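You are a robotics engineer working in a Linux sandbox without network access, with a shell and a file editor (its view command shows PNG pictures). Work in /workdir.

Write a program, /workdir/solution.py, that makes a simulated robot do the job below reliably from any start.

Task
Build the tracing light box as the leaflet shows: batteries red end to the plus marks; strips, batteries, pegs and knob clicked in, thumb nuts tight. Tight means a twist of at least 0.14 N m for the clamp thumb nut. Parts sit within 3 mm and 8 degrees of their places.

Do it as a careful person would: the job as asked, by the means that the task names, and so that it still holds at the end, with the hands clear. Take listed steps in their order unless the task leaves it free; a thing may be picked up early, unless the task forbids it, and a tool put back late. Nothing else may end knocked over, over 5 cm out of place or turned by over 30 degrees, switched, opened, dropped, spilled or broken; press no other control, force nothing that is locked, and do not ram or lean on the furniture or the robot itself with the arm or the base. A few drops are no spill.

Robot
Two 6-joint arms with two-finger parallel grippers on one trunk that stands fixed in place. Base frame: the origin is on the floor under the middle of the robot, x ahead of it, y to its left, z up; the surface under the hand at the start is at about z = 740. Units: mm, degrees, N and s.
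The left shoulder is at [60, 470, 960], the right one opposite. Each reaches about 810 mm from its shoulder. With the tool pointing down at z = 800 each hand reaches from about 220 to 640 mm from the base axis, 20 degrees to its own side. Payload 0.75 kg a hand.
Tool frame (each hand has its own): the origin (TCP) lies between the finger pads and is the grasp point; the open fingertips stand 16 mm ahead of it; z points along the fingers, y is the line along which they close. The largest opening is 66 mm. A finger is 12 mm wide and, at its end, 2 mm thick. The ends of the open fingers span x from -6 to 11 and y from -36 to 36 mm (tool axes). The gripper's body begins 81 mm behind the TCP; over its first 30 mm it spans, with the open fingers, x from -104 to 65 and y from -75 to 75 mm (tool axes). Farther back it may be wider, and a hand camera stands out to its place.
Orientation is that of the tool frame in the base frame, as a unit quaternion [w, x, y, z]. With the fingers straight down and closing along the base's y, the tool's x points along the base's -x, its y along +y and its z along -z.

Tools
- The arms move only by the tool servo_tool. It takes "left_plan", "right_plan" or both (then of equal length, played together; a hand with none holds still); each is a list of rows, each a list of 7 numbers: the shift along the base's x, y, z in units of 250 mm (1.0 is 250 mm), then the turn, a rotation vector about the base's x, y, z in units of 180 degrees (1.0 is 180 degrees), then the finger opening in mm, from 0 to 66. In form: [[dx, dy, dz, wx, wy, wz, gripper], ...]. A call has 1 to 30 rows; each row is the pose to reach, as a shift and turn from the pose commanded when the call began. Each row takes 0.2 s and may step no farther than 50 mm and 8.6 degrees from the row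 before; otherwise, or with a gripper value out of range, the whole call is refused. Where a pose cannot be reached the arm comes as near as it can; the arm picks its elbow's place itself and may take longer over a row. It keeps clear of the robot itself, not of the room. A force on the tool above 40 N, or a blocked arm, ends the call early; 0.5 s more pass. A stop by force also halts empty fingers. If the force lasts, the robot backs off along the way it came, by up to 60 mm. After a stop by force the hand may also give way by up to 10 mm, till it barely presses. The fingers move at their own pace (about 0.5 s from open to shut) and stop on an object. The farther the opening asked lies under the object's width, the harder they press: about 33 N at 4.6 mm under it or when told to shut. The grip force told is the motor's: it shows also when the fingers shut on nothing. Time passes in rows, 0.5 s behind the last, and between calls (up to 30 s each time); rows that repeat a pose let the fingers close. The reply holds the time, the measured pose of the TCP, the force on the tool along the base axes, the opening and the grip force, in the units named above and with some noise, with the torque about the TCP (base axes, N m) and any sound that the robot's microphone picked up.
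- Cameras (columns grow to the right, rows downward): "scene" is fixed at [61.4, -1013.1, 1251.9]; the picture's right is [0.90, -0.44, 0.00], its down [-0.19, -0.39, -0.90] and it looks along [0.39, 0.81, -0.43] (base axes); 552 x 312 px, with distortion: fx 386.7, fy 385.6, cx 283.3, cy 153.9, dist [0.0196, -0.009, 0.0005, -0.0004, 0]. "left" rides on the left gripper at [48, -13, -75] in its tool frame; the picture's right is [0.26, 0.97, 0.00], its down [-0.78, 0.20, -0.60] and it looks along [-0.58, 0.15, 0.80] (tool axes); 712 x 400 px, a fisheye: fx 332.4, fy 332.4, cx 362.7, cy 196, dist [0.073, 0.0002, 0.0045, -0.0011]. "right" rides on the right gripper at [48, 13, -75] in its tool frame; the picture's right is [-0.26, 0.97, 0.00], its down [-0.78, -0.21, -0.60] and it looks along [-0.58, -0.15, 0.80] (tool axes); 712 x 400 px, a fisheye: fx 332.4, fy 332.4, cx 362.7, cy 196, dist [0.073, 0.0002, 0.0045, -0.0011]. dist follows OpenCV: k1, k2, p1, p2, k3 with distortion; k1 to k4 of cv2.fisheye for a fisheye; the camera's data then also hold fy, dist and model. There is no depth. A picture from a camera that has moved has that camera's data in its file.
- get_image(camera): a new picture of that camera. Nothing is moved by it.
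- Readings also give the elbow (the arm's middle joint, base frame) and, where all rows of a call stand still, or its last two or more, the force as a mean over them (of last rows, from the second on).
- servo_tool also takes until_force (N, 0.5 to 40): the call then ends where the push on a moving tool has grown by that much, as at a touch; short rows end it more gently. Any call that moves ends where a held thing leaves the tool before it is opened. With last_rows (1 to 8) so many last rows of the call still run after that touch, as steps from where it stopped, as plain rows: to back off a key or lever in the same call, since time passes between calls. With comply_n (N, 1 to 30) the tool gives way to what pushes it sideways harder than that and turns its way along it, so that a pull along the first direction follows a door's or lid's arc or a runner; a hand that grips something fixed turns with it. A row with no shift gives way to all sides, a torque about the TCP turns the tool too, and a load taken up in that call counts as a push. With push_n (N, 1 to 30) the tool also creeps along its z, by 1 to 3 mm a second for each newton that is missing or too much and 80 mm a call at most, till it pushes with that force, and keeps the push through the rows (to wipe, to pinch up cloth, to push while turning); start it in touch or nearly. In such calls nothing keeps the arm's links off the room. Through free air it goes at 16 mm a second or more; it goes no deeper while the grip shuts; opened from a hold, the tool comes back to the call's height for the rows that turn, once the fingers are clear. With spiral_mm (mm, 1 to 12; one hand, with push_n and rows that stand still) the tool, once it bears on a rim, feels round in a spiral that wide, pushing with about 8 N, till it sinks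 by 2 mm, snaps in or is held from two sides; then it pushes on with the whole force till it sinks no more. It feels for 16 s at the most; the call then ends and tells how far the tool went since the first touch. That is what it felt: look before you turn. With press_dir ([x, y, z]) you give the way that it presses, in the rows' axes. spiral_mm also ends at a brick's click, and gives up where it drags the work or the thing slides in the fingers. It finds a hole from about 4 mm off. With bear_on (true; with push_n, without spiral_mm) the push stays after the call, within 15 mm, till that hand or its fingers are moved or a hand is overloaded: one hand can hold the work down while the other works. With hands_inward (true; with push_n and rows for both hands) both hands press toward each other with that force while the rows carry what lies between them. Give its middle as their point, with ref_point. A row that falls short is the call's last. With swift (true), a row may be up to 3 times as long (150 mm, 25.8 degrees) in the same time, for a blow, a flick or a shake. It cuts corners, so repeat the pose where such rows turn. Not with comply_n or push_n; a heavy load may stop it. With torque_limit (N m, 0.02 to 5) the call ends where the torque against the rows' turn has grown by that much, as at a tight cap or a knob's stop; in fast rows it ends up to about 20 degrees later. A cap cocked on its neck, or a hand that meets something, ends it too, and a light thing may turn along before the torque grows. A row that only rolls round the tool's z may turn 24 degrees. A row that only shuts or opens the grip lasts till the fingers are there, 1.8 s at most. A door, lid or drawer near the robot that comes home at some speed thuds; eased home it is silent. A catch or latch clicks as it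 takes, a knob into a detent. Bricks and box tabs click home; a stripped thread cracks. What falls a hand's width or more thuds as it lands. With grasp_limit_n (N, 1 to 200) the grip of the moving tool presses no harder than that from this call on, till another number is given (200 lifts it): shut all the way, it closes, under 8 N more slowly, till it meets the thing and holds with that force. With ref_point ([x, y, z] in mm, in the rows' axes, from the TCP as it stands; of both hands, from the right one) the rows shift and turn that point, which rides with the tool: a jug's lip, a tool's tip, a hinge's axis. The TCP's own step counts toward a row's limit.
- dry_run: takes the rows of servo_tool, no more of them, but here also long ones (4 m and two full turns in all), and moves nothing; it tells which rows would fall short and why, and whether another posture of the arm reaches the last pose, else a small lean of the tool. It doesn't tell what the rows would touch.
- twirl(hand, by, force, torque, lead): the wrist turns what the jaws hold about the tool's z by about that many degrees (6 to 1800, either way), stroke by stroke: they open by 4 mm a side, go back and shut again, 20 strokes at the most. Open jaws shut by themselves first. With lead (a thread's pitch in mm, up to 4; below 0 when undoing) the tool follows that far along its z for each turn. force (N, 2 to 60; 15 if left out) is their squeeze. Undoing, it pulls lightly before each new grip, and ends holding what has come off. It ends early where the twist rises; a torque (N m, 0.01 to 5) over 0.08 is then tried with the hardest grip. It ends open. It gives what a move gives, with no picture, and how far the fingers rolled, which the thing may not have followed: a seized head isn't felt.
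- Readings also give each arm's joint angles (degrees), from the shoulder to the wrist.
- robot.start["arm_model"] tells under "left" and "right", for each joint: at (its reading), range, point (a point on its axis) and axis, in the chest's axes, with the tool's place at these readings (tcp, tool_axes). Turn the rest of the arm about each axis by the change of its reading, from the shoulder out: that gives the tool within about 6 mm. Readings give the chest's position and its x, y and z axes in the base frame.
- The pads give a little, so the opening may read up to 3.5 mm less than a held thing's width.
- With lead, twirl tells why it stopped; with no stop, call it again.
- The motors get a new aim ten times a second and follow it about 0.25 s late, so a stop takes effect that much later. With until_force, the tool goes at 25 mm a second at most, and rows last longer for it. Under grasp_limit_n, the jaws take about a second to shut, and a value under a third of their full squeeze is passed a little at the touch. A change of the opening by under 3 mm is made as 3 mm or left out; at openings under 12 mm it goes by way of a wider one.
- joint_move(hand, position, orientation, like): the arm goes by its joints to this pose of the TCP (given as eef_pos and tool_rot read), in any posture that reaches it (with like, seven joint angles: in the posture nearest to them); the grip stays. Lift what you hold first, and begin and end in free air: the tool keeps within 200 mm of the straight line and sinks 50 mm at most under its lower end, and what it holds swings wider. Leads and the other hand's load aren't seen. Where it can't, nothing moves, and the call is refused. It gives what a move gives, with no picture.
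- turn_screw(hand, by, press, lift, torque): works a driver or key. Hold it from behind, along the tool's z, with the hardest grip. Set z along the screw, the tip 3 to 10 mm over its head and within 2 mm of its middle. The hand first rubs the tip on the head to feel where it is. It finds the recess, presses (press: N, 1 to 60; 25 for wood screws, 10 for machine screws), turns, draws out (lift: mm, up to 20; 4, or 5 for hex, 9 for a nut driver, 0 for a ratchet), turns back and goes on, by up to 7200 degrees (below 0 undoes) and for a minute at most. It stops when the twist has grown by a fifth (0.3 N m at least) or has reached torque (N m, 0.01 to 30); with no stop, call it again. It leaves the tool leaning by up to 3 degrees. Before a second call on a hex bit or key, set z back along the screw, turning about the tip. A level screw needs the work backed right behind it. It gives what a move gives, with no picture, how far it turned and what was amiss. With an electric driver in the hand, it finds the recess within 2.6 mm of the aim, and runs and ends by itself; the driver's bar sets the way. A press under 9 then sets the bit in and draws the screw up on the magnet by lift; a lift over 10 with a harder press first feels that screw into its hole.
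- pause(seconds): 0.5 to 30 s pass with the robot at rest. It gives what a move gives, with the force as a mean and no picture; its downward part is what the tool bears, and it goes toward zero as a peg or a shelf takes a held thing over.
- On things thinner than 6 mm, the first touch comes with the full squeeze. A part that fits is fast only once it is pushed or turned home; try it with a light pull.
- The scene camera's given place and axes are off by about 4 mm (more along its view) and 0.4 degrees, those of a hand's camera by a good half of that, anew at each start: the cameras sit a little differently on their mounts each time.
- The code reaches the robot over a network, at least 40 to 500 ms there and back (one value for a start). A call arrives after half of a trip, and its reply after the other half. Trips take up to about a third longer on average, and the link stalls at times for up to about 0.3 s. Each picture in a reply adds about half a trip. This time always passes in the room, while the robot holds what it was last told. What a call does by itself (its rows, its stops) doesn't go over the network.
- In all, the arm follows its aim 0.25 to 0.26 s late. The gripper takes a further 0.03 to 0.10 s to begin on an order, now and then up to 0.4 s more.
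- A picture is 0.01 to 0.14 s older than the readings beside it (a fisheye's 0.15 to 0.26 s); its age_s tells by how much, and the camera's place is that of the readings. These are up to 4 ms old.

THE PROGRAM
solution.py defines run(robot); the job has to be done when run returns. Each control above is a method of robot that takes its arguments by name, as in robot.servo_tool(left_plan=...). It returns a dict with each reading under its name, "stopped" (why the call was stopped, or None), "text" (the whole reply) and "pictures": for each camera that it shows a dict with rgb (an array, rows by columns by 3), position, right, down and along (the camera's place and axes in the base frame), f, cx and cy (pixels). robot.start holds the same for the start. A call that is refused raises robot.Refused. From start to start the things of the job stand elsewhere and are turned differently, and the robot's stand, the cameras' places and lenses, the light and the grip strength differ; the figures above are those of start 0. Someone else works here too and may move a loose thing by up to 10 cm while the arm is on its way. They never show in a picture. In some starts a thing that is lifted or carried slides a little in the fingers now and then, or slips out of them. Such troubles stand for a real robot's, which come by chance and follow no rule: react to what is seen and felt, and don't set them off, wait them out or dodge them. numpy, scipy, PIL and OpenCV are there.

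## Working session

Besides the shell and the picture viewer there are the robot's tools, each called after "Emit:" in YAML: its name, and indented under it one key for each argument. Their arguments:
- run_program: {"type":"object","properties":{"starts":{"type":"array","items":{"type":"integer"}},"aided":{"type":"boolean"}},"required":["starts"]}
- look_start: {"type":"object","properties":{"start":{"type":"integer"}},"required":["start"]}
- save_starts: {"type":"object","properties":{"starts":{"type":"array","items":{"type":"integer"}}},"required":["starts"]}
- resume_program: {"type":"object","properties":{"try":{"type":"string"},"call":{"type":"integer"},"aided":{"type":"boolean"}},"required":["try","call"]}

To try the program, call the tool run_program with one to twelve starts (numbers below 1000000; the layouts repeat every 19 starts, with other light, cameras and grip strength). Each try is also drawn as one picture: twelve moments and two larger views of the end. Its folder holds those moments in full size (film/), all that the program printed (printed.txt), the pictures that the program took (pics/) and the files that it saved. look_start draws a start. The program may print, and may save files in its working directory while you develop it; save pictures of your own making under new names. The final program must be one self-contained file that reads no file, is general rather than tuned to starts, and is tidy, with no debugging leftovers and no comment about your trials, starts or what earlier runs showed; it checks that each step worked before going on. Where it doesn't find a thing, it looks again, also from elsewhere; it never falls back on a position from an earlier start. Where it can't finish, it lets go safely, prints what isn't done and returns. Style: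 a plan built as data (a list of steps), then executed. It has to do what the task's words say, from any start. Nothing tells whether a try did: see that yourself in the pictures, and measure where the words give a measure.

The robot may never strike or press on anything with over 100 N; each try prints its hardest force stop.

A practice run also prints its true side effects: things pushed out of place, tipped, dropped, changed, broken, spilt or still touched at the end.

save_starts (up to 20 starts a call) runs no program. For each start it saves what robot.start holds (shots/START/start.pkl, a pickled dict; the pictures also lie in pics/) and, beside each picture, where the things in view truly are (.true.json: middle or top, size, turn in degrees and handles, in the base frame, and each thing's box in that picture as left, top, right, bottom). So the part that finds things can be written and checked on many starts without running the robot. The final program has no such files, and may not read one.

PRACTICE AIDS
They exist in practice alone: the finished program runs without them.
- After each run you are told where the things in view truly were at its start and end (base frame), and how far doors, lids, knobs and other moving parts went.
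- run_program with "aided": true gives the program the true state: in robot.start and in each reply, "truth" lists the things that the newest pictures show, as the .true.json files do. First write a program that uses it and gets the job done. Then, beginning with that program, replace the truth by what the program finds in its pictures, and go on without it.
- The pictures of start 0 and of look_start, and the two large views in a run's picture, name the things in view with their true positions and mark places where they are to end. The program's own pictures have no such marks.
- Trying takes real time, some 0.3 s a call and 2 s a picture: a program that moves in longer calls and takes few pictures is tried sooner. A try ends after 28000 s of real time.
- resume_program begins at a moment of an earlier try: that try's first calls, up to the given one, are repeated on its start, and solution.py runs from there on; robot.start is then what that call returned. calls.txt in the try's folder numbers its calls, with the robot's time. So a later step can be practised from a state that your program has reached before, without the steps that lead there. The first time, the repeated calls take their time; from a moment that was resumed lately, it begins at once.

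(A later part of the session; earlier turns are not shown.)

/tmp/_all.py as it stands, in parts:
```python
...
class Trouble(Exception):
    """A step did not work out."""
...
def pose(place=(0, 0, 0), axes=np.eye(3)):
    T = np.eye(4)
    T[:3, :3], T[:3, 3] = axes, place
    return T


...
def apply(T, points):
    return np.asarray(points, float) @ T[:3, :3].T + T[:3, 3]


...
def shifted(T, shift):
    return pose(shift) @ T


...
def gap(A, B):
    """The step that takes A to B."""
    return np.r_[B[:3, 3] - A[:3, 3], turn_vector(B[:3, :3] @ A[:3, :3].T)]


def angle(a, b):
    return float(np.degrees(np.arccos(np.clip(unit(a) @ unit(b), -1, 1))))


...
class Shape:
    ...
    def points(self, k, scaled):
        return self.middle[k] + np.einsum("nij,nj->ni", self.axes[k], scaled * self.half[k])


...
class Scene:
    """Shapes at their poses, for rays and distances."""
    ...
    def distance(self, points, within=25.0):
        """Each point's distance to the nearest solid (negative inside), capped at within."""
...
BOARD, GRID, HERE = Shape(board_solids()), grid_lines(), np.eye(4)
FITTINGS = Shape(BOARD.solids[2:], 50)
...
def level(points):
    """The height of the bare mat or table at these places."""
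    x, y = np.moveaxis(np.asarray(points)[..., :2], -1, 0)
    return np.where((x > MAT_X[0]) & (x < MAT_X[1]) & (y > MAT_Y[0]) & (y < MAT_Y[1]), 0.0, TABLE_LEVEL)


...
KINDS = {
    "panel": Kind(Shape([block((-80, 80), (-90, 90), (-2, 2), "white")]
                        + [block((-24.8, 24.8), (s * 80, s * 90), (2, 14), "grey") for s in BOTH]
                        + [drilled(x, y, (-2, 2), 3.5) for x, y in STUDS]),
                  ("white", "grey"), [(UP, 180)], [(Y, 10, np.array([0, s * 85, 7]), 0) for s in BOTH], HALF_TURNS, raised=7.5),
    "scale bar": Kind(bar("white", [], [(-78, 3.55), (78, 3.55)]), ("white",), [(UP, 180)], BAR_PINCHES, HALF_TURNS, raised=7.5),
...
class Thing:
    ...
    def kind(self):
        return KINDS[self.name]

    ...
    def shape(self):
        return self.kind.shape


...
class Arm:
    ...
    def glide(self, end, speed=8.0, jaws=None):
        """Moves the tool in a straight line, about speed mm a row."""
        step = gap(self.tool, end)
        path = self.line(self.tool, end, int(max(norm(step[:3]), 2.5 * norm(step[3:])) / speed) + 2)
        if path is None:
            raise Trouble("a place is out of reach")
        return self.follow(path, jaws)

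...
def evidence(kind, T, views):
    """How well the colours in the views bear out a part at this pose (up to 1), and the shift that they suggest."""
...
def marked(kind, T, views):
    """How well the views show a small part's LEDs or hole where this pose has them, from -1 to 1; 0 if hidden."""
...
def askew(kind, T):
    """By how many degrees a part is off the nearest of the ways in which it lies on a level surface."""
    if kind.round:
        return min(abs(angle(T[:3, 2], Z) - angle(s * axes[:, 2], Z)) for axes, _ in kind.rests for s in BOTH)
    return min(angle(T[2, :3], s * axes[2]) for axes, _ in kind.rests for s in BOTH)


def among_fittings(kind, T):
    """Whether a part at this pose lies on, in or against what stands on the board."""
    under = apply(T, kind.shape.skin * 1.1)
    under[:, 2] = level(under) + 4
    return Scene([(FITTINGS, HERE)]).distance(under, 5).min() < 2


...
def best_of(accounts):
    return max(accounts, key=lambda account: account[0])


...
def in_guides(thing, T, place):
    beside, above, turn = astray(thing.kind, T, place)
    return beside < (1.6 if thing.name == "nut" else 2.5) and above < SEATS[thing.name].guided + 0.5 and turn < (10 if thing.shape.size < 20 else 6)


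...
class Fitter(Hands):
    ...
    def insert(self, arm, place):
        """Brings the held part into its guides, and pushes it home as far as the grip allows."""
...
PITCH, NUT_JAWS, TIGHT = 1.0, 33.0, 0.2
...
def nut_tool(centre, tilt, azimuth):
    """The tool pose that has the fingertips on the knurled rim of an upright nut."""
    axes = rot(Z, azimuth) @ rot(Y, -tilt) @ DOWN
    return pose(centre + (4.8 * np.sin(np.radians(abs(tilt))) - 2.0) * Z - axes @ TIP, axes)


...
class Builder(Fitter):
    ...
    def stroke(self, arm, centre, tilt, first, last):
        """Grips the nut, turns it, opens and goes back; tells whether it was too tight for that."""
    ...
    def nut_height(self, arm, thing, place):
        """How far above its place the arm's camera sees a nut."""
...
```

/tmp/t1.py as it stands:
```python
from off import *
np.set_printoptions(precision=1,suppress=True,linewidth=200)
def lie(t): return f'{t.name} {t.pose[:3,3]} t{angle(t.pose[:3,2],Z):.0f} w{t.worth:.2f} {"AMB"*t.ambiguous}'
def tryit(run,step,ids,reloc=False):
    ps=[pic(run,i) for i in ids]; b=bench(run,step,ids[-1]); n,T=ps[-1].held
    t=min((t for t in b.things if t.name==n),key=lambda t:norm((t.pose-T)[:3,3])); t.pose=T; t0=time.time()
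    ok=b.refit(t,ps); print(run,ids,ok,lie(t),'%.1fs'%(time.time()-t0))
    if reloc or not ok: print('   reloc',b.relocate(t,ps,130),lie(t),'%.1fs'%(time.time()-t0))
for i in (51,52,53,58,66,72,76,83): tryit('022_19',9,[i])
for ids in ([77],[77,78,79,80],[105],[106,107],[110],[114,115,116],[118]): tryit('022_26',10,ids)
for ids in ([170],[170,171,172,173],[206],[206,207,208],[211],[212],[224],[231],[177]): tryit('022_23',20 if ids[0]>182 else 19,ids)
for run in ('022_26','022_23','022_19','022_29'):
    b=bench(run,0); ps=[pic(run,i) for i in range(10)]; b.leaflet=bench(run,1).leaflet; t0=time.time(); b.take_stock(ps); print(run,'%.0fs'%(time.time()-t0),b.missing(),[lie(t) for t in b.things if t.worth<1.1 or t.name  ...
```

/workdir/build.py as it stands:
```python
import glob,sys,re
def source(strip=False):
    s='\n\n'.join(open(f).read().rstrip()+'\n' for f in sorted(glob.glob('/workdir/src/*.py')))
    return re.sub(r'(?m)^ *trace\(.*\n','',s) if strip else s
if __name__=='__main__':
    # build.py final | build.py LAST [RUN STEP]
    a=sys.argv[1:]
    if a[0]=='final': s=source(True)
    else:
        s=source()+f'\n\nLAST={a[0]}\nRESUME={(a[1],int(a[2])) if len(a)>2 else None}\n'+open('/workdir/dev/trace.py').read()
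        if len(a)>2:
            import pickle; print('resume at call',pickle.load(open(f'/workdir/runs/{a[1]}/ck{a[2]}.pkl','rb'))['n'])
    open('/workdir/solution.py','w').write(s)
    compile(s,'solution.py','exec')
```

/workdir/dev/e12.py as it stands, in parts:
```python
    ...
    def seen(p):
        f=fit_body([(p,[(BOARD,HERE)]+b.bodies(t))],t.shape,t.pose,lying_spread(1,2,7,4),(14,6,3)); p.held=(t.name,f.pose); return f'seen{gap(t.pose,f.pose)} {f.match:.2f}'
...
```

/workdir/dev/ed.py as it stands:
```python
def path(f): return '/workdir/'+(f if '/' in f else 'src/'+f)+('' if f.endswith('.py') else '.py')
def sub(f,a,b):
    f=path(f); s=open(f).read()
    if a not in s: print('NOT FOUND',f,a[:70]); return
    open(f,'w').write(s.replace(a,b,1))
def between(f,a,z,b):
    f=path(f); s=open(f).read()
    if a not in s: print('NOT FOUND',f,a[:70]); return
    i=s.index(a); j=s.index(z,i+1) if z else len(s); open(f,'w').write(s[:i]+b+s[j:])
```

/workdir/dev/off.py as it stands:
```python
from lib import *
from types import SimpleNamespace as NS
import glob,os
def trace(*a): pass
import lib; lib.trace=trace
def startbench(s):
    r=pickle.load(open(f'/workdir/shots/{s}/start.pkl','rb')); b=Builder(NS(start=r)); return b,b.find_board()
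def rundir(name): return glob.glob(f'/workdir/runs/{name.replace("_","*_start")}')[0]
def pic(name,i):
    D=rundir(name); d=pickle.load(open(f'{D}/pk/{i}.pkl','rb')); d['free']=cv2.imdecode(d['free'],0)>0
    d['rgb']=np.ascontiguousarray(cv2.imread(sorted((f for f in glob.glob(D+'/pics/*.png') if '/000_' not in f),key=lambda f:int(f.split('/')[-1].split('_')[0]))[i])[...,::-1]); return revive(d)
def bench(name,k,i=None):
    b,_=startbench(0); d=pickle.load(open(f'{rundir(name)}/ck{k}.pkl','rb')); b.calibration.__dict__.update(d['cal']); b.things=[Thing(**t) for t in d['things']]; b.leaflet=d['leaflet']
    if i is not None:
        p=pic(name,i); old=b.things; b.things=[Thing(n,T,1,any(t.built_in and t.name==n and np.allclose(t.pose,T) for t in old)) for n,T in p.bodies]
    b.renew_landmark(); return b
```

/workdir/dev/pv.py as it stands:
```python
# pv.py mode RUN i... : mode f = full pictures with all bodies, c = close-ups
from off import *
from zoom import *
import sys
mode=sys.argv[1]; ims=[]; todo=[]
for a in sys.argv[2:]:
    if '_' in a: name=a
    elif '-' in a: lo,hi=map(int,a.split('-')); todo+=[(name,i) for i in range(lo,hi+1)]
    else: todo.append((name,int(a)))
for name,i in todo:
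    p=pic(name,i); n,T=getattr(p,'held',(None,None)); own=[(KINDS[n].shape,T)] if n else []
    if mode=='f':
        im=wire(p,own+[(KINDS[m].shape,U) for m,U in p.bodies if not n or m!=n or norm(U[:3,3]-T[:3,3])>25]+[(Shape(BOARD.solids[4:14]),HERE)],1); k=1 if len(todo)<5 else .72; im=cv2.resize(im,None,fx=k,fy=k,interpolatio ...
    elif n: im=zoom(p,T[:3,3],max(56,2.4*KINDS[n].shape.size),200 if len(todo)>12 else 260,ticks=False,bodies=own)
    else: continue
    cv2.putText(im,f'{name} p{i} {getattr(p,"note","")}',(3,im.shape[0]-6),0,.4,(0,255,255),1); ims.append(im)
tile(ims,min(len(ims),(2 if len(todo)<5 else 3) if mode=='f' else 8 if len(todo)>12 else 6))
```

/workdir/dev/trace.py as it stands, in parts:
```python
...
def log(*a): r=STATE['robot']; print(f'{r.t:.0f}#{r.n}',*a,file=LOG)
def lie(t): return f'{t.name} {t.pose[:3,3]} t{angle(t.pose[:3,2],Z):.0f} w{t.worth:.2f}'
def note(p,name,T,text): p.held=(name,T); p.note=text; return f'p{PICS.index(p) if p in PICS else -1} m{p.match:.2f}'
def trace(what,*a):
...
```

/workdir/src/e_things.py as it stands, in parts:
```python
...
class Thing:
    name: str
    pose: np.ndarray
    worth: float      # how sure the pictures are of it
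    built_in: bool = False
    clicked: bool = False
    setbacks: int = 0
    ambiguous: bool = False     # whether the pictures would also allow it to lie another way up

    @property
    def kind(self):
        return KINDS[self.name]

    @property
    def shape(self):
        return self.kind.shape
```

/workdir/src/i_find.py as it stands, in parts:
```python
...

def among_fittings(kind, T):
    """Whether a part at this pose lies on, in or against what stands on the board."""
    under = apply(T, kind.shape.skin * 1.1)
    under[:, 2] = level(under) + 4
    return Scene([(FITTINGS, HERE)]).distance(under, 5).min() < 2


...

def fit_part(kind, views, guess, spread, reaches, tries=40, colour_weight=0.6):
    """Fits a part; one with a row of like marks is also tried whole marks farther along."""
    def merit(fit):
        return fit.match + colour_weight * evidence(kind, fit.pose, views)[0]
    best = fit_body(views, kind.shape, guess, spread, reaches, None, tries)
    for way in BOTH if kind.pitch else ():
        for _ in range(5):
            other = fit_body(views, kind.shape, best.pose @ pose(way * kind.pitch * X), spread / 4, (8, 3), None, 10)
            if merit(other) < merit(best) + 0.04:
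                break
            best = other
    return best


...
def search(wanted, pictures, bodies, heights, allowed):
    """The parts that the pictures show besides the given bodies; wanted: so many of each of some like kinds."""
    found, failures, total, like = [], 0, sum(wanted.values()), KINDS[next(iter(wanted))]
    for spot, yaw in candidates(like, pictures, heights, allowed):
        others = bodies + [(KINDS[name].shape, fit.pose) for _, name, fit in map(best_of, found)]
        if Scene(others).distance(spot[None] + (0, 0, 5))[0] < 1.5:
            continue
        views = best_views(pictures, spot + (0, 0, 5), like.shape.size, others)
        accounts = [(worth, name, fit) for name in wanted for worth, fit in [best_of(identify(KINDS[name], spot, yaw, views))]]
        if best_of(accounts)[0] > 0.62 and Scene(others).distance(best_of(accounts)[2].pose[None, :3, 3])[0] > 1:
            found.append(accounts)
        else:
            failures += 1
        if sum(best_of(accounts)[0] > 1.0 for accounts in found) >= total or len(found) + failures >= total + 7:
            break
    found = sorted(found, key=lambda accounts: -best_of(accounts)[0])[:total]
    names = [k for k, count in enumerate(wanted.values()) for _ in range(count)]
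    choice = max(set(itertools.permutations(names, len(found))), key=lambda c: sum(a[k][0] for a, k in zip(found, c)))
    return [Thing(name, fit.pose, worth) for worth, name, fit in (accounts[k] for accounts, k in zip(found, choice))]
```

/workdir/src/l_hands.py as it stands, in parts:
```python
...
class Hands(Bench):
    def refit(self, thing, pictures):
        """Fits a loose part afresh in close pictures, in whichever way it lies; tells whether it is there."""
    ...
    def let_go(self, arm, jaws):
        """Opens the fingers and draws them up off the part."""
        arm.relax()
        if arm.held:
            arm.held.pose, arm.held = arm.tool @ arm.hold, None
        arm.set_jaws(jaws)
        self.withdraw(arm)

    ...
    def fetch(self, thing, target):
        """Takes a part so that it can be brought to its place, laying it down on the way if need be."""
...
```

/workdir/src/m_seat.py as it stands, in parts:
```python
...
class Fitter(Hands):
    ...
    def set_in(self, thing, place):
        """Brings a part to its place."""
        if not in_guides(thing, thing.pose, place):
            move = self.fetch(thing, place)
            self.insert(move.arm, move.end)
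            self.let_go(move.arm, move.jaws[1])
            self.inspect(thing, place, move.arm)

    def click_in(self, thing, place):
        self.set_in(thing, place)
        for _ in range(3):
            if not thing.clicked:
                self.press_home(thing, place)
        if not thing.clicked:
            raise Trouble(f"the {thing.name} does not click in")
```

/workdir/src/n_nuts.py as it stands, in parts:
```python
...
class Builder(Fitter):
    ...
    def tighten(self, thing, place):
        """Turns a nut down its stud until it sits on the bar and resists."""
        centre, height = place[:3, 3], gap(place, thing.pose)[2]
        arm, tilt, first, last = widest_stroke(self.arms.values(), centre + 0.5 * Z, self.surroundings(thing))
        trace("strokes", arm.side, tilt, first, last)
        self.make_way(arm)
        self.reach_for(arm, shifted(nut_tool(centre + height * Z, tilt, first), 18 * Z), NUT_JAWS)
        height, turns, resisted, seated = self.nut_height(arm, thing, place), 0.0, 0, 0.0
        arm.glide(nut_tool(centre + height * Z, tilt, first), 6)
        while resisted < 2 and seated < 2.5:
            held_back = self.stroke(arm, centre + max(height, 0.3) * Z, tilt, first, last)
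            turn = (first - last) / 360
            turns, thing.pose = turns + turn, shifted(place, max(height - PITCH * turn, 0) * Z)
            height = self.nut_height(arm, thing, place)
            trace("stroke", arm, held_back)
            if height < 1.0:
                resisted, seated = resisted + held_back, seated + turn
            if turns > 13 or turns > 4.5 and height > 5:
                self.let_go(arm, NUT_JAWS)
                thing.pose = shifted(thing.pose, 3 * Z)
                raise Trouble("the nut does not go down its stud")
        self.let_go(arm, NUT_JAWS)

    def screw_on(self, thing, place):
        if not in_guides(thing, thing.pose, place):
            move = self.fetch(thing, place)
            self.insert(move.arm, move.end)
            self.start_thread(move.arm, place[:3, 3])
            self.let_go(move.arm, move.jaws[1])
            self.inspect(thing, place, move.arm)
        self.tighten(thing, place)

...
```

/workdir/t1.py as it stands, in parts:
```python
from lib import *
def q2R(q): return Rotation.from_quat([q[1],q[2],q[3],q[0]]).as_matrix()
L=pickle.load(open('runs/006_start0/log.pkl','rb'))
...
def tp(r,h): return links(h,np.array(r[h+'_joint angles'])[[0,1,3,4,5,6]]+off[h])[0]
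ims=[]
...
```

```bash
cd /workdir; cat > /tmp/e.py <<'E'
from ed import *
sub('i_find','spread / 4, (8, 3), None, 10)','spread, (10, 4), None, 16)')
sub('i_find','''        if best_of(accounts)[0] > 0.62 and Scene(others).distance(best_of(accounts)[2].pose[None, :3, 3])[0] > 1:
''','''        worth, name, fit = best_of(accounts)
        if worth > 0.62 and (Scene(others).distance(apply(fit.pose, KINDS[name].shape.skin)) < -1.2).mean() < 0.15 + 0.2 * bool(like.sockets):
''')
E
./py /tmp/e.py; sed -i 's/^for run in .*/for run in ():/' /tmp/t1.py;  ./py /tmp/t1.py | head -22; ./py dev/pv.py f 022_26 118 110 022_19 76 022_23 231
```

```text
022_19 [51] True strip [-107.2 -562.9   -1.9] t5 w1.34  0.1s
022_19 [52] True strip [-107.7 -561.7   -1.9] t7 w1.40  0.2s
022_19 [53] True strip [-107.1 -560.8   -0.7] t1 w1.43  0.1s
022_19 [58] True strip [  51.5 -374.3   14.9] t16 w1.51  0.1s
022_19 [66] True strip [  95.3 -238.     8. ] t3 w1.49  0.2s
022_19 [72] True strip [ 108.8 -245.4   12.6] t13 w1.52  0.2s
022_19 [76] True strip [ 109.5 -245.7    7.7] t11 w1.36  0.2s
022_19 [83] True strip [ 4.2 55.3 27.5] t14 w1.42  0.2s
022_26 [77] False strip [-182.   -25.3    6.5] t91 w0.66 AMB 0.5s
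   reloc True strip [-183.8   18.6   13.8] t91 w0.68 AMB 2.4s
022_26 [77, 78, 79, 80] False strip [-181.1  -27.     2.8] t177 w0.68  1.4s
   reloc False strip [-181.1  -27.     2.8] t177 w0.68  3.3s
022_26 [105] True strip [-182.9   34.3   13.7] t86 w0.86  0.3s
022_26 [106, 107] False strip [-181.1   27.4    2.9] t90 w0.38 AMB 0.6s
   reloc False strip [-181.1   27.4    2.9] t90 w0.38 AMB 3.8s
022_26 [110] False strip [-3.  14.1 13.6] t89 w0.43 AMB 0.5s
   reloc True strip [-24.6  69.2  17. ] t180 w0.76  3.4s
022_26 [114, 115, 116] False strip [-2.1 13.4  6.2] t86 w0.59  0.8s
   reloc False strip [-2.1 13.4  6.2] t86 w0.59  6.9s
022_26 [118] False strip [  1.8 -44.7  10.8] t94 w0.60 AMB 0.5s
   reloc True strip [ -9.5 -71.5  16.3] t90 w0.70 AMB 2.6s
022_23 [170] True flat peg [-184.6    0.4   14.5] t2 w1.18  0.6s
```

View /workdir/v/a.png

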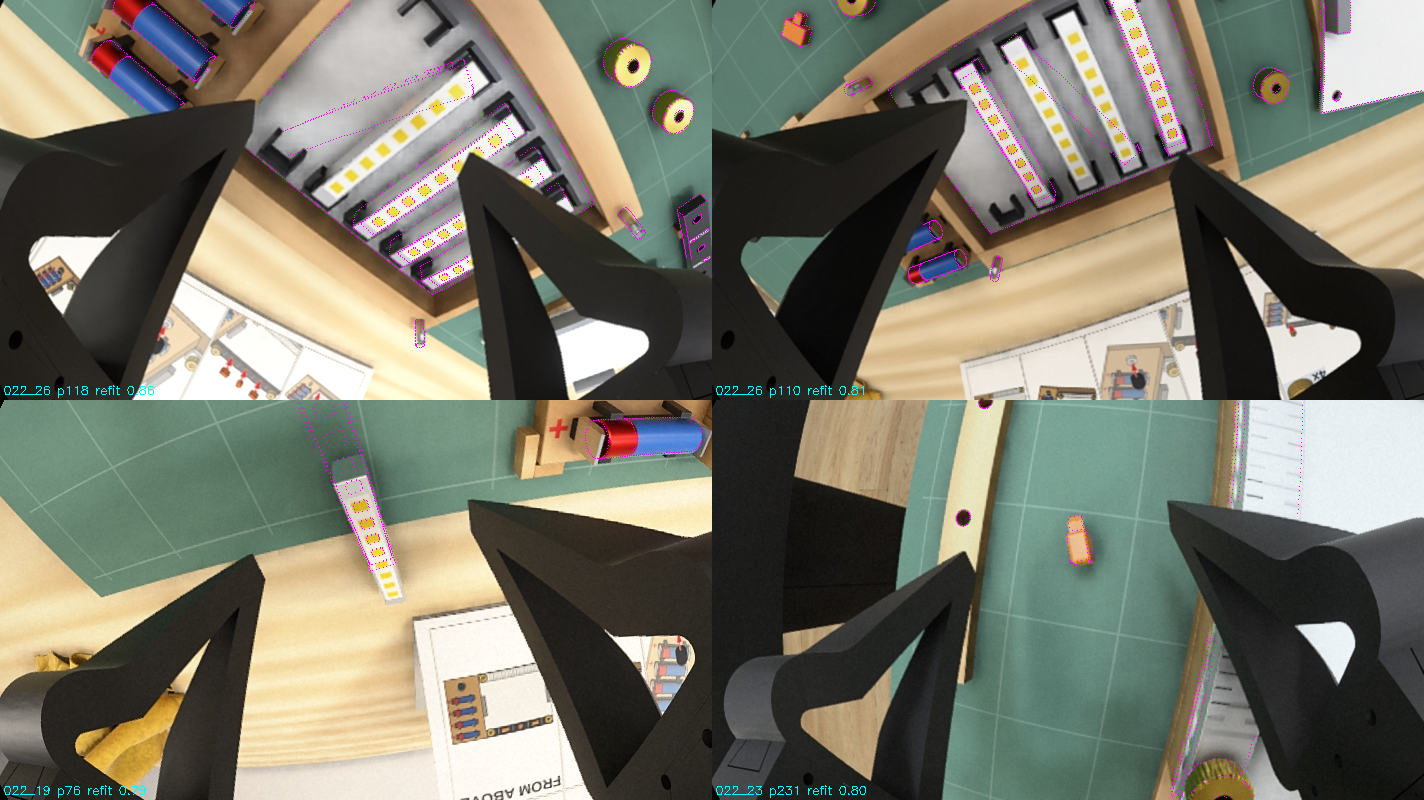

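```bash
cd /workdir; cat > /tmp/e.py <<'E'
from ed import *
between('i_find','def among_fittings','def fit_part','''def among_fittings(points):
    """Whether any of these points lies over or next to what stands on the board."""
    return Scene([(FITTINGS, HERE)]).distance(np.c_[points[:, :2], level(points) + 4], 5).min() < 2


def on_flat_ground(kind, T):
    """Whether a part at this pose has nothing but level mat or table under it."""
    outline = apply(T, kind.shape.skin * 1.1)
    return not kind.raised and np.ptp(level(outline)) == 0 and not among_fittings(outline)


def worth_of(kind, fit, views):
    """How well the views bear out a fit. On the pale fittings, a strip needs its LEDs to be seen."""
    marks = marked(kind, fit.pose, views)
    return (evidence(kind, fit.pose, views)[0] + 0.6 * fit.match + 0.25 * marks - 0.003 * askew(kind, fit.pose)
            - 0.03 * (fit.pose[2, 2] < -0.7) - 0.55 * (kind.pitch and marks < 0.3 and among_fittings(fit.pose[None, :3, 3])))


''')
sub('e_things','''    setbacks: int = 0
''','''    setbacks: int = 0           # how often it could not be taken
    balks: int = 0              # how often it would not go home from its guides
''')
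sub('m_seat','''        if not in_guides(thing, thing.pose, place):
            move = self.fetch(thing, place)
            self.insert(move.arm, move.end)
            self.let_go''','''        if not (thing.clicked or in_guides(thing, thing.pose, place) and thing.balks % 2 == 0):
            move = self.fetch(thing, place)
            self.insert(move.arm, move.end)
            self.let_go''')
sub('m_seat','''        if not thing.clicked:
            raise Trouble(f"the {thing.name} does not click in")''','''        if not thing.clicked:
            thing.balks += 1
            raise Trouble(f"the {thing.name} does not click in")''')
between('n_nuts','        height, turns, resisted, seated = self.nut_height','    def screw_on','''        height = entered = self.nut_height(arm, thing, place)
        arm.glide(nut_tool(centre + height * Z, tilt, first), 6)
        turn, resisted, seated = (first - last) / 360, 0, 0.0
        for count in itertools.count(1):
            held_back = self.stroke(arm, centre + max(height, 0.3) * Z, tilt, first, last)
            height = max(height - PITCH * turn, 0)
            thing.pose = shifted(place, height * Z)
            if held_back or count % 3 == 0:
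                height = self.nut_height(arm, thing, place)
            trace("stroke", arm, held_back)
            if height < 1.0:
                resisted, seated = resisted + held_back, seated + turn
            if resisted == 2:
                return self.let_go(arm, NUT_JAWS)
            if seated > 4 or count * turn > 12 or count * turn > 3 and height > max(entered - 1, 4):
                thing.balks += height > 4
                raise Trouble("the nut does not go down its stud and tighten")

''')
sub('n_nuts','''        if not in_guides(thing, thing.pose, place):
            move = self.fetch(thing, place)
            self.insert(move.arm, move.end)
            self.start''','''        if not in_guides(thing, thing.pose, place) or thing.balks % 2 and gap(place, thing.pose)[2] > 4:
            move = self.fetch(thing, place)
            self.insert(move.arm, move.end)
            self.start''')
sub('../workdir/dev/trace.py',"def lie(t): return f'{t.name} {t.pose[:3,3]} t{angle(t.pose[:3,2],Z):.0f} w{t.worth:.2f}'","def lie(t): return f'{t.name} {t.pose[:3,3]} t{angle(t.pose[:3,2],Z):.0f} w{t.worth:.2f}'+' AMB'*t.ambiguous")
E
./py /tmp/e.py; python build.py 99; ./py /tmp/t1.py | sed -n 9,22p; grep -c "held back" runs/022_start2[39]/log.txt; cat dev/sum.py
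```

```text
022_26 [77] False strip [-182.   -25.3    6.5] t91 w0.51 AMB 0.4s
   reloc True strip [-183.8   18.6   13.8] t91 w0.53 AMB 2.3s
022_26 [77, 78, 79, 80] False strip [-181.1  -27.     2.8] t177 w0.53  1.2s
   reloc False strip [-181.1  -27.     2.8] t177 w0.53  3.0s
022_26 [105] True strip [-182.9   34.3   13.7] t86 w0.71  0.3s
022_26 [106, 107] False strip [-181.1   27.4    2.9] t90 w0.23 AMB 0.6s
   reloc False strip [-181.1   27.4    2.9] t90 w0.23 AMB 3.8s
022_26 [110] False strip [-3.  14.1 13.6] t89 w0.28 AMB 0.4s
   reloc False strip [-3.  14.1 13.6] t89 w0.28 AMB 2.6s
022_26 [114, 115, 116] False strip [-2.1 13.4  6.2] t86 w0.44  0.8s
   reloc False strip [-2.1 13.4  6.2] t86 w0.44  6.3s
022_26 [118] False strip [  1.8 -44.7  10.8] t94 w0.45 AMB 0.4s
   reloc False strip [  1.8 -44.7  10.8] t94 w0.45 AMB 2.2s
022_23 [170] True flat peg [-184.6    0.4   14.5] t2 w1.18  0.6s
runs/022_start23/log.txt:6
runs/022_start29/log.txt:7
# sum.py RUN : troubles and step times
import sys,glob,re
for d in sorted(glob.glob(f'/workdir/runs/{sys.argv[1]}*')):
    L=open(d+'/log.txt').read().split('\n'); out=[]; cur=None; ts=[]
    for l in L:
        m=re.match(r'(\d+)#(\d+) (.*)',l)
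        if not m: continue
        t,r=int(m[1]),m[3]
        if r.startswith('====='): cur=r.split()[1]; ts.append((cur,t))
        elif re.match('TROUBLE|REFUSED|NOREG|astray|Traceback|relocate',r) or 'SLID' in r or ' LAY' in r or r.startswith('  >') and 'snap' not in r and 'twist' not in r and 'torque' not in r:
            k=r[:60] if r[0] in 'TR ' else 'LAY' if ' LAY' in r else 'SLID' if 'SLID' in r else r.split()[0]
            if out and out[-1][:2]==[cur,k]: out[-1][2]+=1
            else: out.append([cur,k,1,t])
    print(d.split('/')[-1],' '.join(f'{a}:{t2-t1}' for (a,t1),(b,t2) in zip(ts,ts[1:]+[('',t)])))
    print('   ',' | '.join(f'{c}@{t} {k.strip()}'+(f' x{n}' if n>1 else '') for c,k,n,t in out)[:int(sys.argv[2]) if len(sys.argv)>2 else 900])
```

```bash
cd /workdir; cat > /tmp/e.py <<'E'
from ed import *
between('l_hands','        if found:\n','    def sight','''        if found:
            thing.pose = found[0].pose
        trace("relocate", thing, pictures[-1], bool(found))
        return bool(found) and self.refit(thing, pictures)

''')
E
./py /tmp/e.py; for r in 23 29; do ./lg 022_$r 14 17 | grep -E "=====|#[0-9]+ nut|held back|strokes|stopped" | awk '/=====/{printf "\n"} /strokes/{printf "%s %s %s %s: ",$3,$4,$5,$6} / nut \[/{gsub(/\]/,"");printf "%s ",$5} /stopped/{printf "(row%s) ",$6} /held back/{printf "HB "}'; done; echo; cat runs/022_start23/printed.txt | tail -5; ls runs/022_start23
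```

```text
right 30 102.0 -12.0: 53.2 53. 52.9 52.5 52.2 51.9 51.5 51.3 50.8 50.7 50.6 50.2 49.8 49.6 49.4 49. 48.7 48.3 48.2 (row3) 48. HB (row3) 48.2 HB 
left 25 30.0 -102.0: 52.5 52.4 52.1 51.8 51.4 51.1 50.7 50.2 49.8 49.5 49.2 48.9 48.4 48.1 47.6 47.3 47.6 47.6 (row3) 47.5 HB 
right 0 174.0 -66.0: 51.1 51.4 51. 50.3 49.8 49.1 48.5 48. 47.3 (row6) 47.2 HB 
left 0 78.0 -162.0: 52.3 51.7 51. 50.2 49.7 49. 48.3 47.7 (row19) 47. HB (row5) 47.4 HB 
right 20 108.0 -30.0: 53. 52.6 52.4 52.1 51.8 51.4 50.9 50.5 50.2 49.9 49.3 49. 48.7 48.3 48. (row11) 47.8 HB (row5) 47.9 HB 
left 30 12.0 -90.0: 53.2 53.1 52.8 52.7 52.3 52.2 51.8 51.6 51.3 51.1 50.9 50.7 50.3 50. 49.8 49.4 49. 48.8 48.6 48.3 48.1 47.9 (row9) 47.8 HB (row4) 47.7 HB 
right 0 168.0 -72.0: 51.8 51.4 50.6 49.9 49.3 48.7 48. 47.4 46.8 (row4) 46.7 HB 
left 0 72.0 -168.0: 52.5 52. 51.2 50.7 49.9 49.2 48.8 48. 47.3 (row5) 47.3 HB (row6) 47.4 HB 
done
calls.txt
ck0.pkl
ck1.pkl
ck10.pkl
ck11.pkl
ck12.pkl
ck13.pkl
ck14.pkl
ck15.pkl
ck16.pkl
ck17.pkl
ck18.pkl
ck19.pkl
ck2.pkl
ck20.pkl
ck21.pkl
ck22.pkl
ck23.pkl
ck3.pkl
ck4.pkl
ck5.pkl
ck6.pkl
ck7.pkl
ck8.pkl
ck9.pkl
film
film.png
log.txt
pics
pk
printed.txt
solution.py
```

```bash
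cd /workdir; cat > /tmp/e.py <<'E'
from ed import *
sub('n_nuts','if resisted == 2:','if resisted == 2 or seated > 4:')
sub('n_nuts','if seated > 4 or count * turn > 12 or','if count * turn > 13 or')
sub('n_nuts','down its stud and tighten"','down its stud"')
sub('n_nuts','if held_back or count % 3 == 0:','if held_back or count % 3 == 0 or 0 < height < 1:')
E
./py /tmp/e.py; python build.py 99
```

```text
(no output)
```

Emit:
run_program:
  starts: [38,45,20,21,22,24,25,27]

```text
start 38: the program ran to its end; ended at 2731 s after 1117 calls; force stops 0; side effects: none; picture: runs/023_start38/film.png
truly, at the start (base frame, mm): diffuser panel middle [536.0, 243.0, 762.0], turned -112.0 degrees; peg bar middle [385.0, 165.0, 761.0], turned -90.0 degrees; scale bar middle [325.0, 165.0, 761.0], turned -90.0 degrees; battery middle [654.0, -323.0, 747.0], turned -88.0 degrees; battery middle [606.0, -543.0, 747.0], turned -150.0 degrees; battery middle [448.0, -410.0, 756.0], turned 8.0 degrees; battery middle [369.0, -367.0, 756.0], turned 150.0 degrees; led strip middle [530.0, -285.0, 755.0], turned -90.0 degrees; led strip middle [337.0, -272.0, 755.0], turned -70.0 degrees; led strip middle [511.0, -399.0, 755.0], turned 155.0 degrees; led strip middle [598.0, -438.0, 755.0], turned -135.0 degrees; led strip middle [376.0, -533.0, 746.0], turned 178.0 degrees; clamp thumb nut middle [286.0, 34.0, 755.0], turned 92.0 degrees; clamp thumb nut middle [545.0, 77.0, 755.0], turned -93.0 degrees; clamp thumb nut middle [399.0, 16.0, 755.0], turned -85.0 degrees; clamp thumb nut middle [398.0, -118.0, 755.0], turned 130.0 degrees
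truly, at the end (base frame, mm): diffuser panel middle [504.0, -65.0, 787.0], turned 90.0 degrees; peg bar middle [573.0, -66.0, 786.0], turned -91.0 degrees; scale bar middle [435.0, -65.0, 786.0], turned -90.0 degrees; battery middle [477.0, -200.0, 770.0], turned -91.0 degrees; battery middle [537.0, -201.0, 770.0], turned -91.0 degrees; battery middle [507.0, -200.0, 770.0], turned -90.0 degrees; battery middle [567.0, -201.0, 770.0], turned -91.0 degrees; clamp thumb nut middle [435.0, 13.0, 796.0], turned 163.0 degrees; clamp thumb nut middle [434.0, -143.0, 796.0], turned -56.0 degrees; clamp thumb nut middle [573.0, 12.0, 796.0], turned -27.0 degrees; clamp thumb nut middle [572.0, -144.0, 796.0], turned -129.0 degrees; flat peg middle [574.0, -26.0, 793.0], turned -91.0 degrees; flat peg middle [573.0, -106.0, 793.0], turned 90.0 degrees; dimmer knob middle [444.0, -200.0, 773.0], turned 69.0 degrees; light box project board middle [444.0, -104.0, 749.0], turned -90.0 degrees; light box case middle [504.0, -108.0, 773.0], turned -90.0 degrees
done

start 45: the program ran to its end; ended at 2566 s after 1394 calls; force stops 0; side effects: none; picture: runs/023_start45/film.png
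truly, at the start (base frame, mm): diffuser panel middle [508.0, 356.0, 765.0], turned 81.0 degrees; peg bar middle [385.0, 315.0, 761.0], turned -90.0 degrees; scale bar middle [325.0, 315.0, 761.0], turned -90.0 degrees; battery middle [312.0, -340.0, 752.0], turned -95.0 degrees; battery middle [504.0, -398.0, 747.0], turned 83.0 degrees; battery middle [366.0, -89.0, 756.0], turned -41.0 degrees; battery middle [351.0, -310.0, 756.0], turned -109.0 degrees; led strip middle [502.0, -201.0, 755.0], turned -180.0 degrees; led strip middle [308.0, -204.0, 755.0], turned 175.0 degrees; led strip middle [516.0, -349.0, 746.0], turned 92.0 degrees; led strip middle [606.0, -298.0, 755.0], turned 164.0 degrees; led strip middle [634.0, -174.0, 746.0], turned 177.0 degrees; clamp thumb nut middle [381.0, 150.0, 755.0], turned -102.0 degrees; clamp thumb nut middle [396.0, 107.0, 755.0], turned 29.0 degrees; clamp thumb nut middle [542.0, 221.0, 755.0], turned 159.0 degrees; clamp thumb nut middle [389.0, 21.0, 755.0], turned -139.0 degrees
truly, at the end (base frame, mm): diffuser panel middle [471.0, 358.0, 765.0], turned 80.0 degrees; peg bar middle [347.0, 319.0, 761.0], turned -91.0 degrees; battery middle [437.0, -42.0, 770.0], turned -90.0 degrees; battery middle [497.0, -43.0, 770.0], turned -90.0 degrees; battery middle [527.0, -43.0, 770.0], turned -90.0 degrees; battery middle [467.0, -43.0, 770.0], turned -90.0 degrees; led strip middle [464.0, 121.0, 766.0], turned -90.0 degrees; led strip middle [464.0, 92.0, 766.0], turned -90.0 degrees; led strip middle [464.0, 63.0, 766.0], turned -91.0 degrees; led strip middle [301.0, -59.0, 755.0], turned 52.0 degrees; led strip middle [465.0, 150.0, 766.0], turned -91.0 degrees; clamp thumb nut middle [341.0, 154.0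, 755.0], turned -102.0 degrees; clamp thumb nut middle [355.0, 111.0, 755.0], turned 28.0 degrees; clamp thumb nut middle [348.0, 25.0, 755.0], turned -140.0 degrees; round peg middle [251.0, 26.0, 755.0], turned -112.0 degrees; flat peg middle [308.0, 115.0, 753.0], turned -34.0 degrees
FAILED 10 click in LED strip 5 the strip cannot be taken

start 20: the program ran to its end; ended at 2575 s after 1121 calls; force stops 0; side effects: none; picture: runs/023_start20/film.png
truly, at the start (base frame, mm): diffuser panel middle [515.0, 215.0, 765.0], turned -90.0 degrees; peg bar middle [385.0, 215.0, 761.0], turned -90.0 degrees; scale bar middle [325.0, 215.0, 761.0], turned -90.0 degrees; battery middle [437.0, -309.0, 756.0], turned 114.0 degrees; battery middle [358.0, -199.0, 756.0], turned 163.0 degrees; battery middle [320.0, -290.0, 756.0], turned -24.0 degrees; battery middle [440.0, -478.0, 747.0], turned -133.0 degrees; led strip middle [485.0, -207.0, 755.0], turned -90.0 degrees; led strip middle [550.0, -297.0, 755.0], turned -136.0 degrees; led strip middle [528.0, -518.0, 746.0], turned -164.0 degrees; led strip middle [555.0, -413.0, 755.0], turned 154.0 degrees; led strip middle [630.0, -367.0, 746.0], turned 93.0 degrees; clamp thumb nut middle [346.0, 96.0, 755.0], turned -171.0 degrees; clamp thumb nut middle [290.0, 143.0, 755.0], turned -5.0 degrees; clamp thumb nut middle [355.0, -44.0, 755.0], turned -76.0 degrees; clamp thumb nut middle [300.0, -82.0, 755.0], turned 23.0 degrees
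truly, at the end (base frame, mm): diffuser panel middle [507.0, -16.0, 787.0], turned -93.0 degrees; peg bar middle [577.0, -19.0, 786.0], turned -93.0 degrees; scale bar middle [439.0, -14.0, 786.0], turned -92.0 degrees; battery middle [506.0, -151.0, 770.0], turned -93.0 degrees; battery middle [536.0, -152.0, 770.0], turned -92.0 degrees; battery middle [476.0, -150.0, 770.0], turned -93.0 degrees; battery middle [566.0, -153.0, 770.0], turned -92.0 degrees; clamp thumb nut middle [580.0, 59.0, 796.0], turned -117.0 degrees; clamp thumb nut middle [442.0, 64.0, 796.0], turned 45.0 degrees; clamp thumb nut middle [574.0, -97.0, 796.0], turned -23.0 degrees; clamp thumb nut middle [436.0, -91.0, 796.0], turned 78.0 degrees; round peg middle [577.0, -19.0, 793.0], turned -78.0 degrees; flat peg middle [578.0, 21.0, 793.0], turned 87.0 degrees; dimmer knob middle [443.0, -149.0, 773.0], turned 153.0 degrees
done

start 21: the program ran to its end; ended at 3496 s after 1602 calls; force stops 0; side effects: none; picture: runs/023_start21/film.png
truly, at the start (base frame, mm): diffuser panel middle [565.0, 297.0, 761.0], turned 0.0 degrees; peg bar middle [435.0, 215.0, 761.0], turned -90.0 degrees; scale bar middle [375.0, 215.0, 761.0], turned -90.0 degrees; battery middle [389.0, -177.0, 756.0], turned -8.0 degrees; battery middle [543.0, -206.0, 756.0], turned 176.0 degrees; battery middle [447.0, -439.0, 752.0], turned -57.0 degrees; battery middle [436.0, -269.0, 756.0], turned 30.0 degrees; led strip middle [535.0, -436.0, 746.0], turned 88.0 degrees; led strip middle [575.0, -326.0, 755.0], turned 37.0 degrees; led strip middle [642.0, -341.0, 755.0], turned -169.0 degrees; led strip middle [500.0, -327.0, 755.0], turned 3.0 degrees; led strip middle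 [660.0, -436.0, 746.0], turned 16.0 degrees; clamp thumb nut middle [349.0, 33.0, 755.0], turned -73.0 degrees; clamp thumb nut middle [436.0, 88.0, 755.0], turned -149.0 degrees; clamp thumb nut middle [427.0, -40.0, 755.0], turned -90.0 degrees; clamp thumb nut middle [427.0, -95.0, 755.0], turned -90.0 degrees
truly, at the end (base frame, mm): diffuser panel middle [555.0, -32.0, 787.0], turned -96.0 degrees; peg bar middle [623.0, -39.0, 786.0], turned -96.0 degrees; scale bar middle [486.0, -25.0, 786.0], turned -96.0 degrees; battery middle [576.0, -170.0, 770.0], turned -96.0 degrees; battery middle [606.0, -173.0, 770.0], turned -96.0 degrees; battery middle [546.0, -167.0, 770.0], turned -95.0 degrees; battery middle [516.0, -164.0, 770.0], turned -96.0 degrees; clamp thumb nut middle [495.0, 52.0, 796.0], turned -34.0 degrees; clamp thumb nut middle [616.0, -117.0, 796.0], turned -26.0 degrees; clamp thumb nut middle [479.0, -103.0, 796.0], turned -15.0 degrees; flat peg middle [627.0, 1.0, 792.0], turned 84.0 degrees; flat peg middle [619.0, -79.0, 793.0], turned 84.0 degrees; dimmer knob middle [483.0, -161.0, 773.0], turned -106.0 degrees
done

start 22: the program ran to its end; ended at 1569 s after 644 calls; force stops 0; side effects: none; picture: runs/023_start22/film.png
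truly, at the start (base frame, mm): diffuser panel middle [541.0, 341.0, 765.0], turned -179.0 degrees; peg bar middle [385.0, 315.0, 761.0], turned -90.0 degrees; scale bar middle [325.0, 315.0, 761.0], turned -90.0 degrees; battery middle [518.0, -275.0, 756.0], turned -108.0 degrees; battery middle [401.0, -115.0, 756.0], turned -166.0 degrees; battery middle [370.0, -164.0, 756.0], turned 38.0 degrees; battery middle [326.0, -23.0, 756.0], turned -37.0 degrees; led strip middle [456.0, -292.0, 755.0], turned -27.0 degrees; led strip middle [498.0, -383.0, 746.0], turned -105.0 degrees; led strip middle [530.0, -170.0, 755.0], turned -111.0 degrees; led strip middle [361.0, -325.0, 754.0], turned 110.0 degrees; led strip middle [578.0, -294.0, 755.0], turned 22.0 degrees; clamp thumb nut middle [291.0, 188.0, 755.0], turned 153.0 degrees; clamp thumb nut middle [379.0, 152.0, 755.0], turned 22.0 degrees; clamp thumb nut middle [623.0, 146.0, 750.0], turned -81.0 degrees; clamp thumb nut middle [377.0, 5.0, 755.0], turned -90.0 degrees
truly, at the end (base frame, mm): diffuser panel middle [507.0, 344.0, 765.0], turned -179.0 degrees; peg bar middle [350.0, 320.0, 761.0], turned -91.0 degrees; scale bar middle [290.0, 320.0, 761.0], turned -91.0 degrees; battery middle [499.0, -42.0, 771.0], turned -90.0 degrees; battery middle [529.0, -42.0, 770.0], turned -91.0 degrees; battery middle [439.0, -41.0, 770.0], turned -91.0 degrees; battery middle [469.0, -42.0, 770.0], turned -90.0 degrees; led strip middle [468.0, 151.0, 766.0], turned 89.0 degrees; led strip middle [467.0, 122.0, 766.0], turned 89.0 degrees; led strip middle [467.0, 93.0, 766.0], turned 89.0 degrees; led strip middle [467.0, 64.0, 766.0], turned 90.0 degrees; clamp thumb nut middle [254.0, 194.0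, 755.0], turned 152.0 degrees; clamp thumb nut middle [342.0, 157.0, 755.0], turned 21.0 degrees; clamp thumb nut middle [623.0, 146.0, 750.0], turned -81.0 degrees; clamp thumb nut middle [338.0, 10.0, 755.0], turned -91.0 degrees; flat peg middle [296.0, 183.0, 753.0], turned -118.0 degrees
FAILED 10 click in LED strip 5 the strip cannot be taken

start 24: the program ran to its end; ended at 4267 s after 2117 calls; force stops 0; side effects: none; picture: runs/023_start24/film.png
truly, at the start (base frame, mm): diffuser panel middle [499.0, 216.0, 765.0], turned 83.0 degrees; peg bar middle [385.0, 165.0, 761.0], turned -90.0 degrees; scale bar middle [325.0, 165.0, 761.0], turned -90.0 degrees; battery middle [306.0, -417.0, 756.0], turned 71.0 degrees; battery middle [623.0, -502.0, 747.0], turned 68.0 degrees; battery middle [547.0, -276.0, 756.0], turned -4.0 degrees; battery middle [529.0, -551.0, 747.0], turned -15.0 degrees; led strip middle [493.0, -414.0, 755.0], turned -91.0 degrees; led strip middle [616.0, -354.0, 755.0], turned 72.0 degrees; led strip middle [473.0, -366.0, 755.0], turned -111.0 degrees; led strip middle [338.0, -528.0, 746.0], turned -38.0 degrees; led strip middle [530.0, -445.0, 755.0], turned -90.0 degrees; clamp thumb nut middle [382.0, -31.0, 755.0], turned -106.0 degrees; clamp thumb nut middle [298.0, -69.0, 755.0], turned -33.0 degrees; clamp thumb nut middle [619.0, -90.0, 749.0], turned -142.0 degrees; clamp thumb nut middle [288.0, -245.0, 755.0], turned 79.0 degrees
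truly, at the end (base frame, mm): diffuser panel middle [501.0, -62.0, 787.0], turned 89.0 degrees; peg bar middle [571.0, -63.0, 786.0], turned -91.0 degrees; scale bar middle [431.0, -61.0, 786.0], turned -91.0 degrees; battery middle [472.0, -196.0, 770.0], turned -92.0 degrees; battery middle [502.0, -197.0, 770.0], turned -92.0 degrees; battery middle [532.0, -198.0, 770.0], turned -91.0 degrees; battery middle [562.0, -198.0, 770.0], turned -91.0 degrees; clamp thumb nut middle [568.0, -141.0, 796.0], turned -41.0 degrees; clamp thumb nut middle [572.0, 15.0, 796.0], turned -78.0 degrees; clamp thumb nut middle [434.0, 18.0, 796.0], turned 65.0 degrees; clamp thumb nut middle [431.0, -138.0, 796.0], turned -149.0 degrees; round peg middle [571.0, -63.0, 793.0], turned -39.0 degrees; flat peg middle [572.0, -23.0, 793.0], turned 89.0 degrees; dimmer knob middle [439.0, -196.0, 773.0], turned -63.0 degrees; light box project board middle [441.0, -100.0, 749.0], turned -91.0 degrees; light box case middle [500.0, -104.0, 773.0], turned -91.0 degrees
done

start 25: the program ran to its end; ended at 2872 s after 1220 calls; force stops 0; side effects: lbox peg is still touched; picture: runs/023_start25/film.png
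truly, at the start (base frame, mm): diffuser panel middle [535.0, 393.0, 762.0], turned -20.0 degrees; peg bar middle [385.0, 315.0, 761.0], turned -90.0 degrees; scale bar middle [325.0, 315.0, 761.0], turned -90.0 degrees; battery middle [560.0, -343.0, 751.0], turned 102.0 degrees; battery middle [348.0, -49.0, 756.0], turned -110.0 degrees; battery middle [483.0, -196.0, 756.0], turned 110.0 degrees; battery middle [423.0, -383.0, 747.0], turned 146.0 degrees; led strip middle [555.0, -147.0, 755.0], turned -157.0 degrees; led strip middle [341.0, -332.0, 753.0], turned -130.0 degrees; led strip middle [447.0, -334.0, 746.0], turned 96.0 degrees; led strip middle [530.0, -255.0, 755.0], turned -90.0 degrees; led strip middle [439.0, -168.0, 755.0], turned 174.0 degrees; clamp thumb nut middle [595.0, 225.0, 755.0], turned -122.0 degrees; clamp thumb nut middle [294.0, 196.0, 755.0], turned 148.0 degrees; clamp thumb nut middle [535.0, 225.0, 755.0], turned -150.0 degrees; clamp thumb nut middle [384.0, 50.0, 755.0], turned 82.0 degrees
truly, at the end (base frame, mm): diffuser panel middle [471.0, 93.0, 787.0], turned -91.0 degrees; peg bar middle [540.0, 92.0, 786.0], turned -91.0 degrees; scale bar middle [403.0, 95.0, 786.0], turned -92.0 degrees; battery middle [472.0, -42.0, 770.0], turned -91.0 degrees; battery middle [532.0, -44.0, 770.0], turned -91.0 degrees; battery middle [442.0, -41.0, 770.0], turned -91.0 degrees; battery middle [502.0, -43.0, 770.0], turned -91.0 degrees; clamp thumb nut middle [539.0, 13.0, 796.0], turned -14.0 degrees; clamp thumb nut middle [405.0, 173.0, 796.0], turned -112.0 degrees; clamp thumb nut middle [543.0, 169.0, 796.0], turned -49.0 degrees; clamp thumb nut middle [401.0, 17.0, 796.0], turned 178.0 degrees; flat peg middle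 [310.0, 143.0, 753.0], turned 21.0 degrees; round peg middle [540.0, 89.0, 960.0], turned 21.0 degrees; flat peg middle [463.0, 246.0, 753.0], turned 101.0 degrees; dimmer knob middle [615.0, -156.0, 748.0], turned 24.0 degrees; light box case middle [471.0, 51.0, 773.0], turned -91.0 degrees
FAILED 18 click in the round peg there is no room for the fingers

start 27: the program ran to its end; ended at 862 s after 415 calls; force stops 0; side effects: none; picture: runs/023_start27/film.png
truly, at the start (base frame, mm): diffuser panel middle [565.0, 265.0, 765.0], turned -90.0 degrees; peg bar middle [435.0, 265.0, 761.0], turned -90.0 degrees; scale bar middle [375.0, 265.0, 761.0], turned -90.0 degrees; battery middle [411.0, -227.0, 756.0], turned -91.0 degrees; battery middle [364.0, -332.0, 756.0], turned 151.0 degrees; battery middle [377.0, -96.0, 756.0], turned 79.0 degrees; battery middle [642.0, -421.0, 747.0], turned -125.0 degrees; led strip middle [679.0, -219.0, 746.0], turned 5.0 degrees; led strip middle [583.0, -270.0, 755.0], turned 11.0 degrees; led strip middle [506.0, -316.0, 755.0], turned -13.0 degrees; led strip middle [573.0, -441.0, 746.0], turned -21.0 degrees; led strip middle [650.0, -327.0, 755.0], turned 33.0 degrees; clamp thumb nut middle [447.0, 113.0, 755.0], turned 147.0 degrees; clamp thumb nut middle [397.0, 101.0, 755.0], turned 136.0 degrees; clamp thumb nut middle [404.0, 32.0, 755.0], turned -95.0 degrees; clamp thumb nut middle [340.0, -15.0, 755.0], turned 107.0 degrees
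truly, at the end (base frame, mm): diffuser panel middle [478.0, 272.0, 765.0], turned -91.0 degrees; peg bar middle [348.0, 274.0, 761.0], turned -91.0 degrees; scale bar middle [288.0, 275.0, 761.0], turned -91.0 degrees; battery middle [498.0, -88.0, 770.0], turned -90.0 degrees; battery middle [438.0, -87.0, 770.0], turned -91.0 degrees; battery middle [528.0, -88.0, 770.0], turned -91.0 degrees; battery middle [468.0, -87.0, 771.0], turned -91.0 degrees; led strip middle [679.0, -219.0, 746.0], turned 5.0 degrees; led strip middle [465.0, 77.0, 766.0], turned 89.0 degrees; led strip middle [465.0, 48.0, 766.0], turned 90.0 degrees; led strip middle [466.0, 106.0, 766.0], turned 89.0 degrees; led strip middle [465.0, 19.0, 766.0], turned -90.0 degrees; clamp thumb nut middle [358.0, 122.0, 755.0], turned 147.0 degrees; clamp thumb nut middle [308.0, 110.0, 755.0], turned 135.0 degrees; clamp thumb nut middle [314.0, 41.0, 755.0], turned -96.0 degrees; clamp thumb nut middle [250.0, -5.0, 755.0], turned 107.0 degrees
FAILED 10 click in LED strip 5 the strip cannot be taken
```

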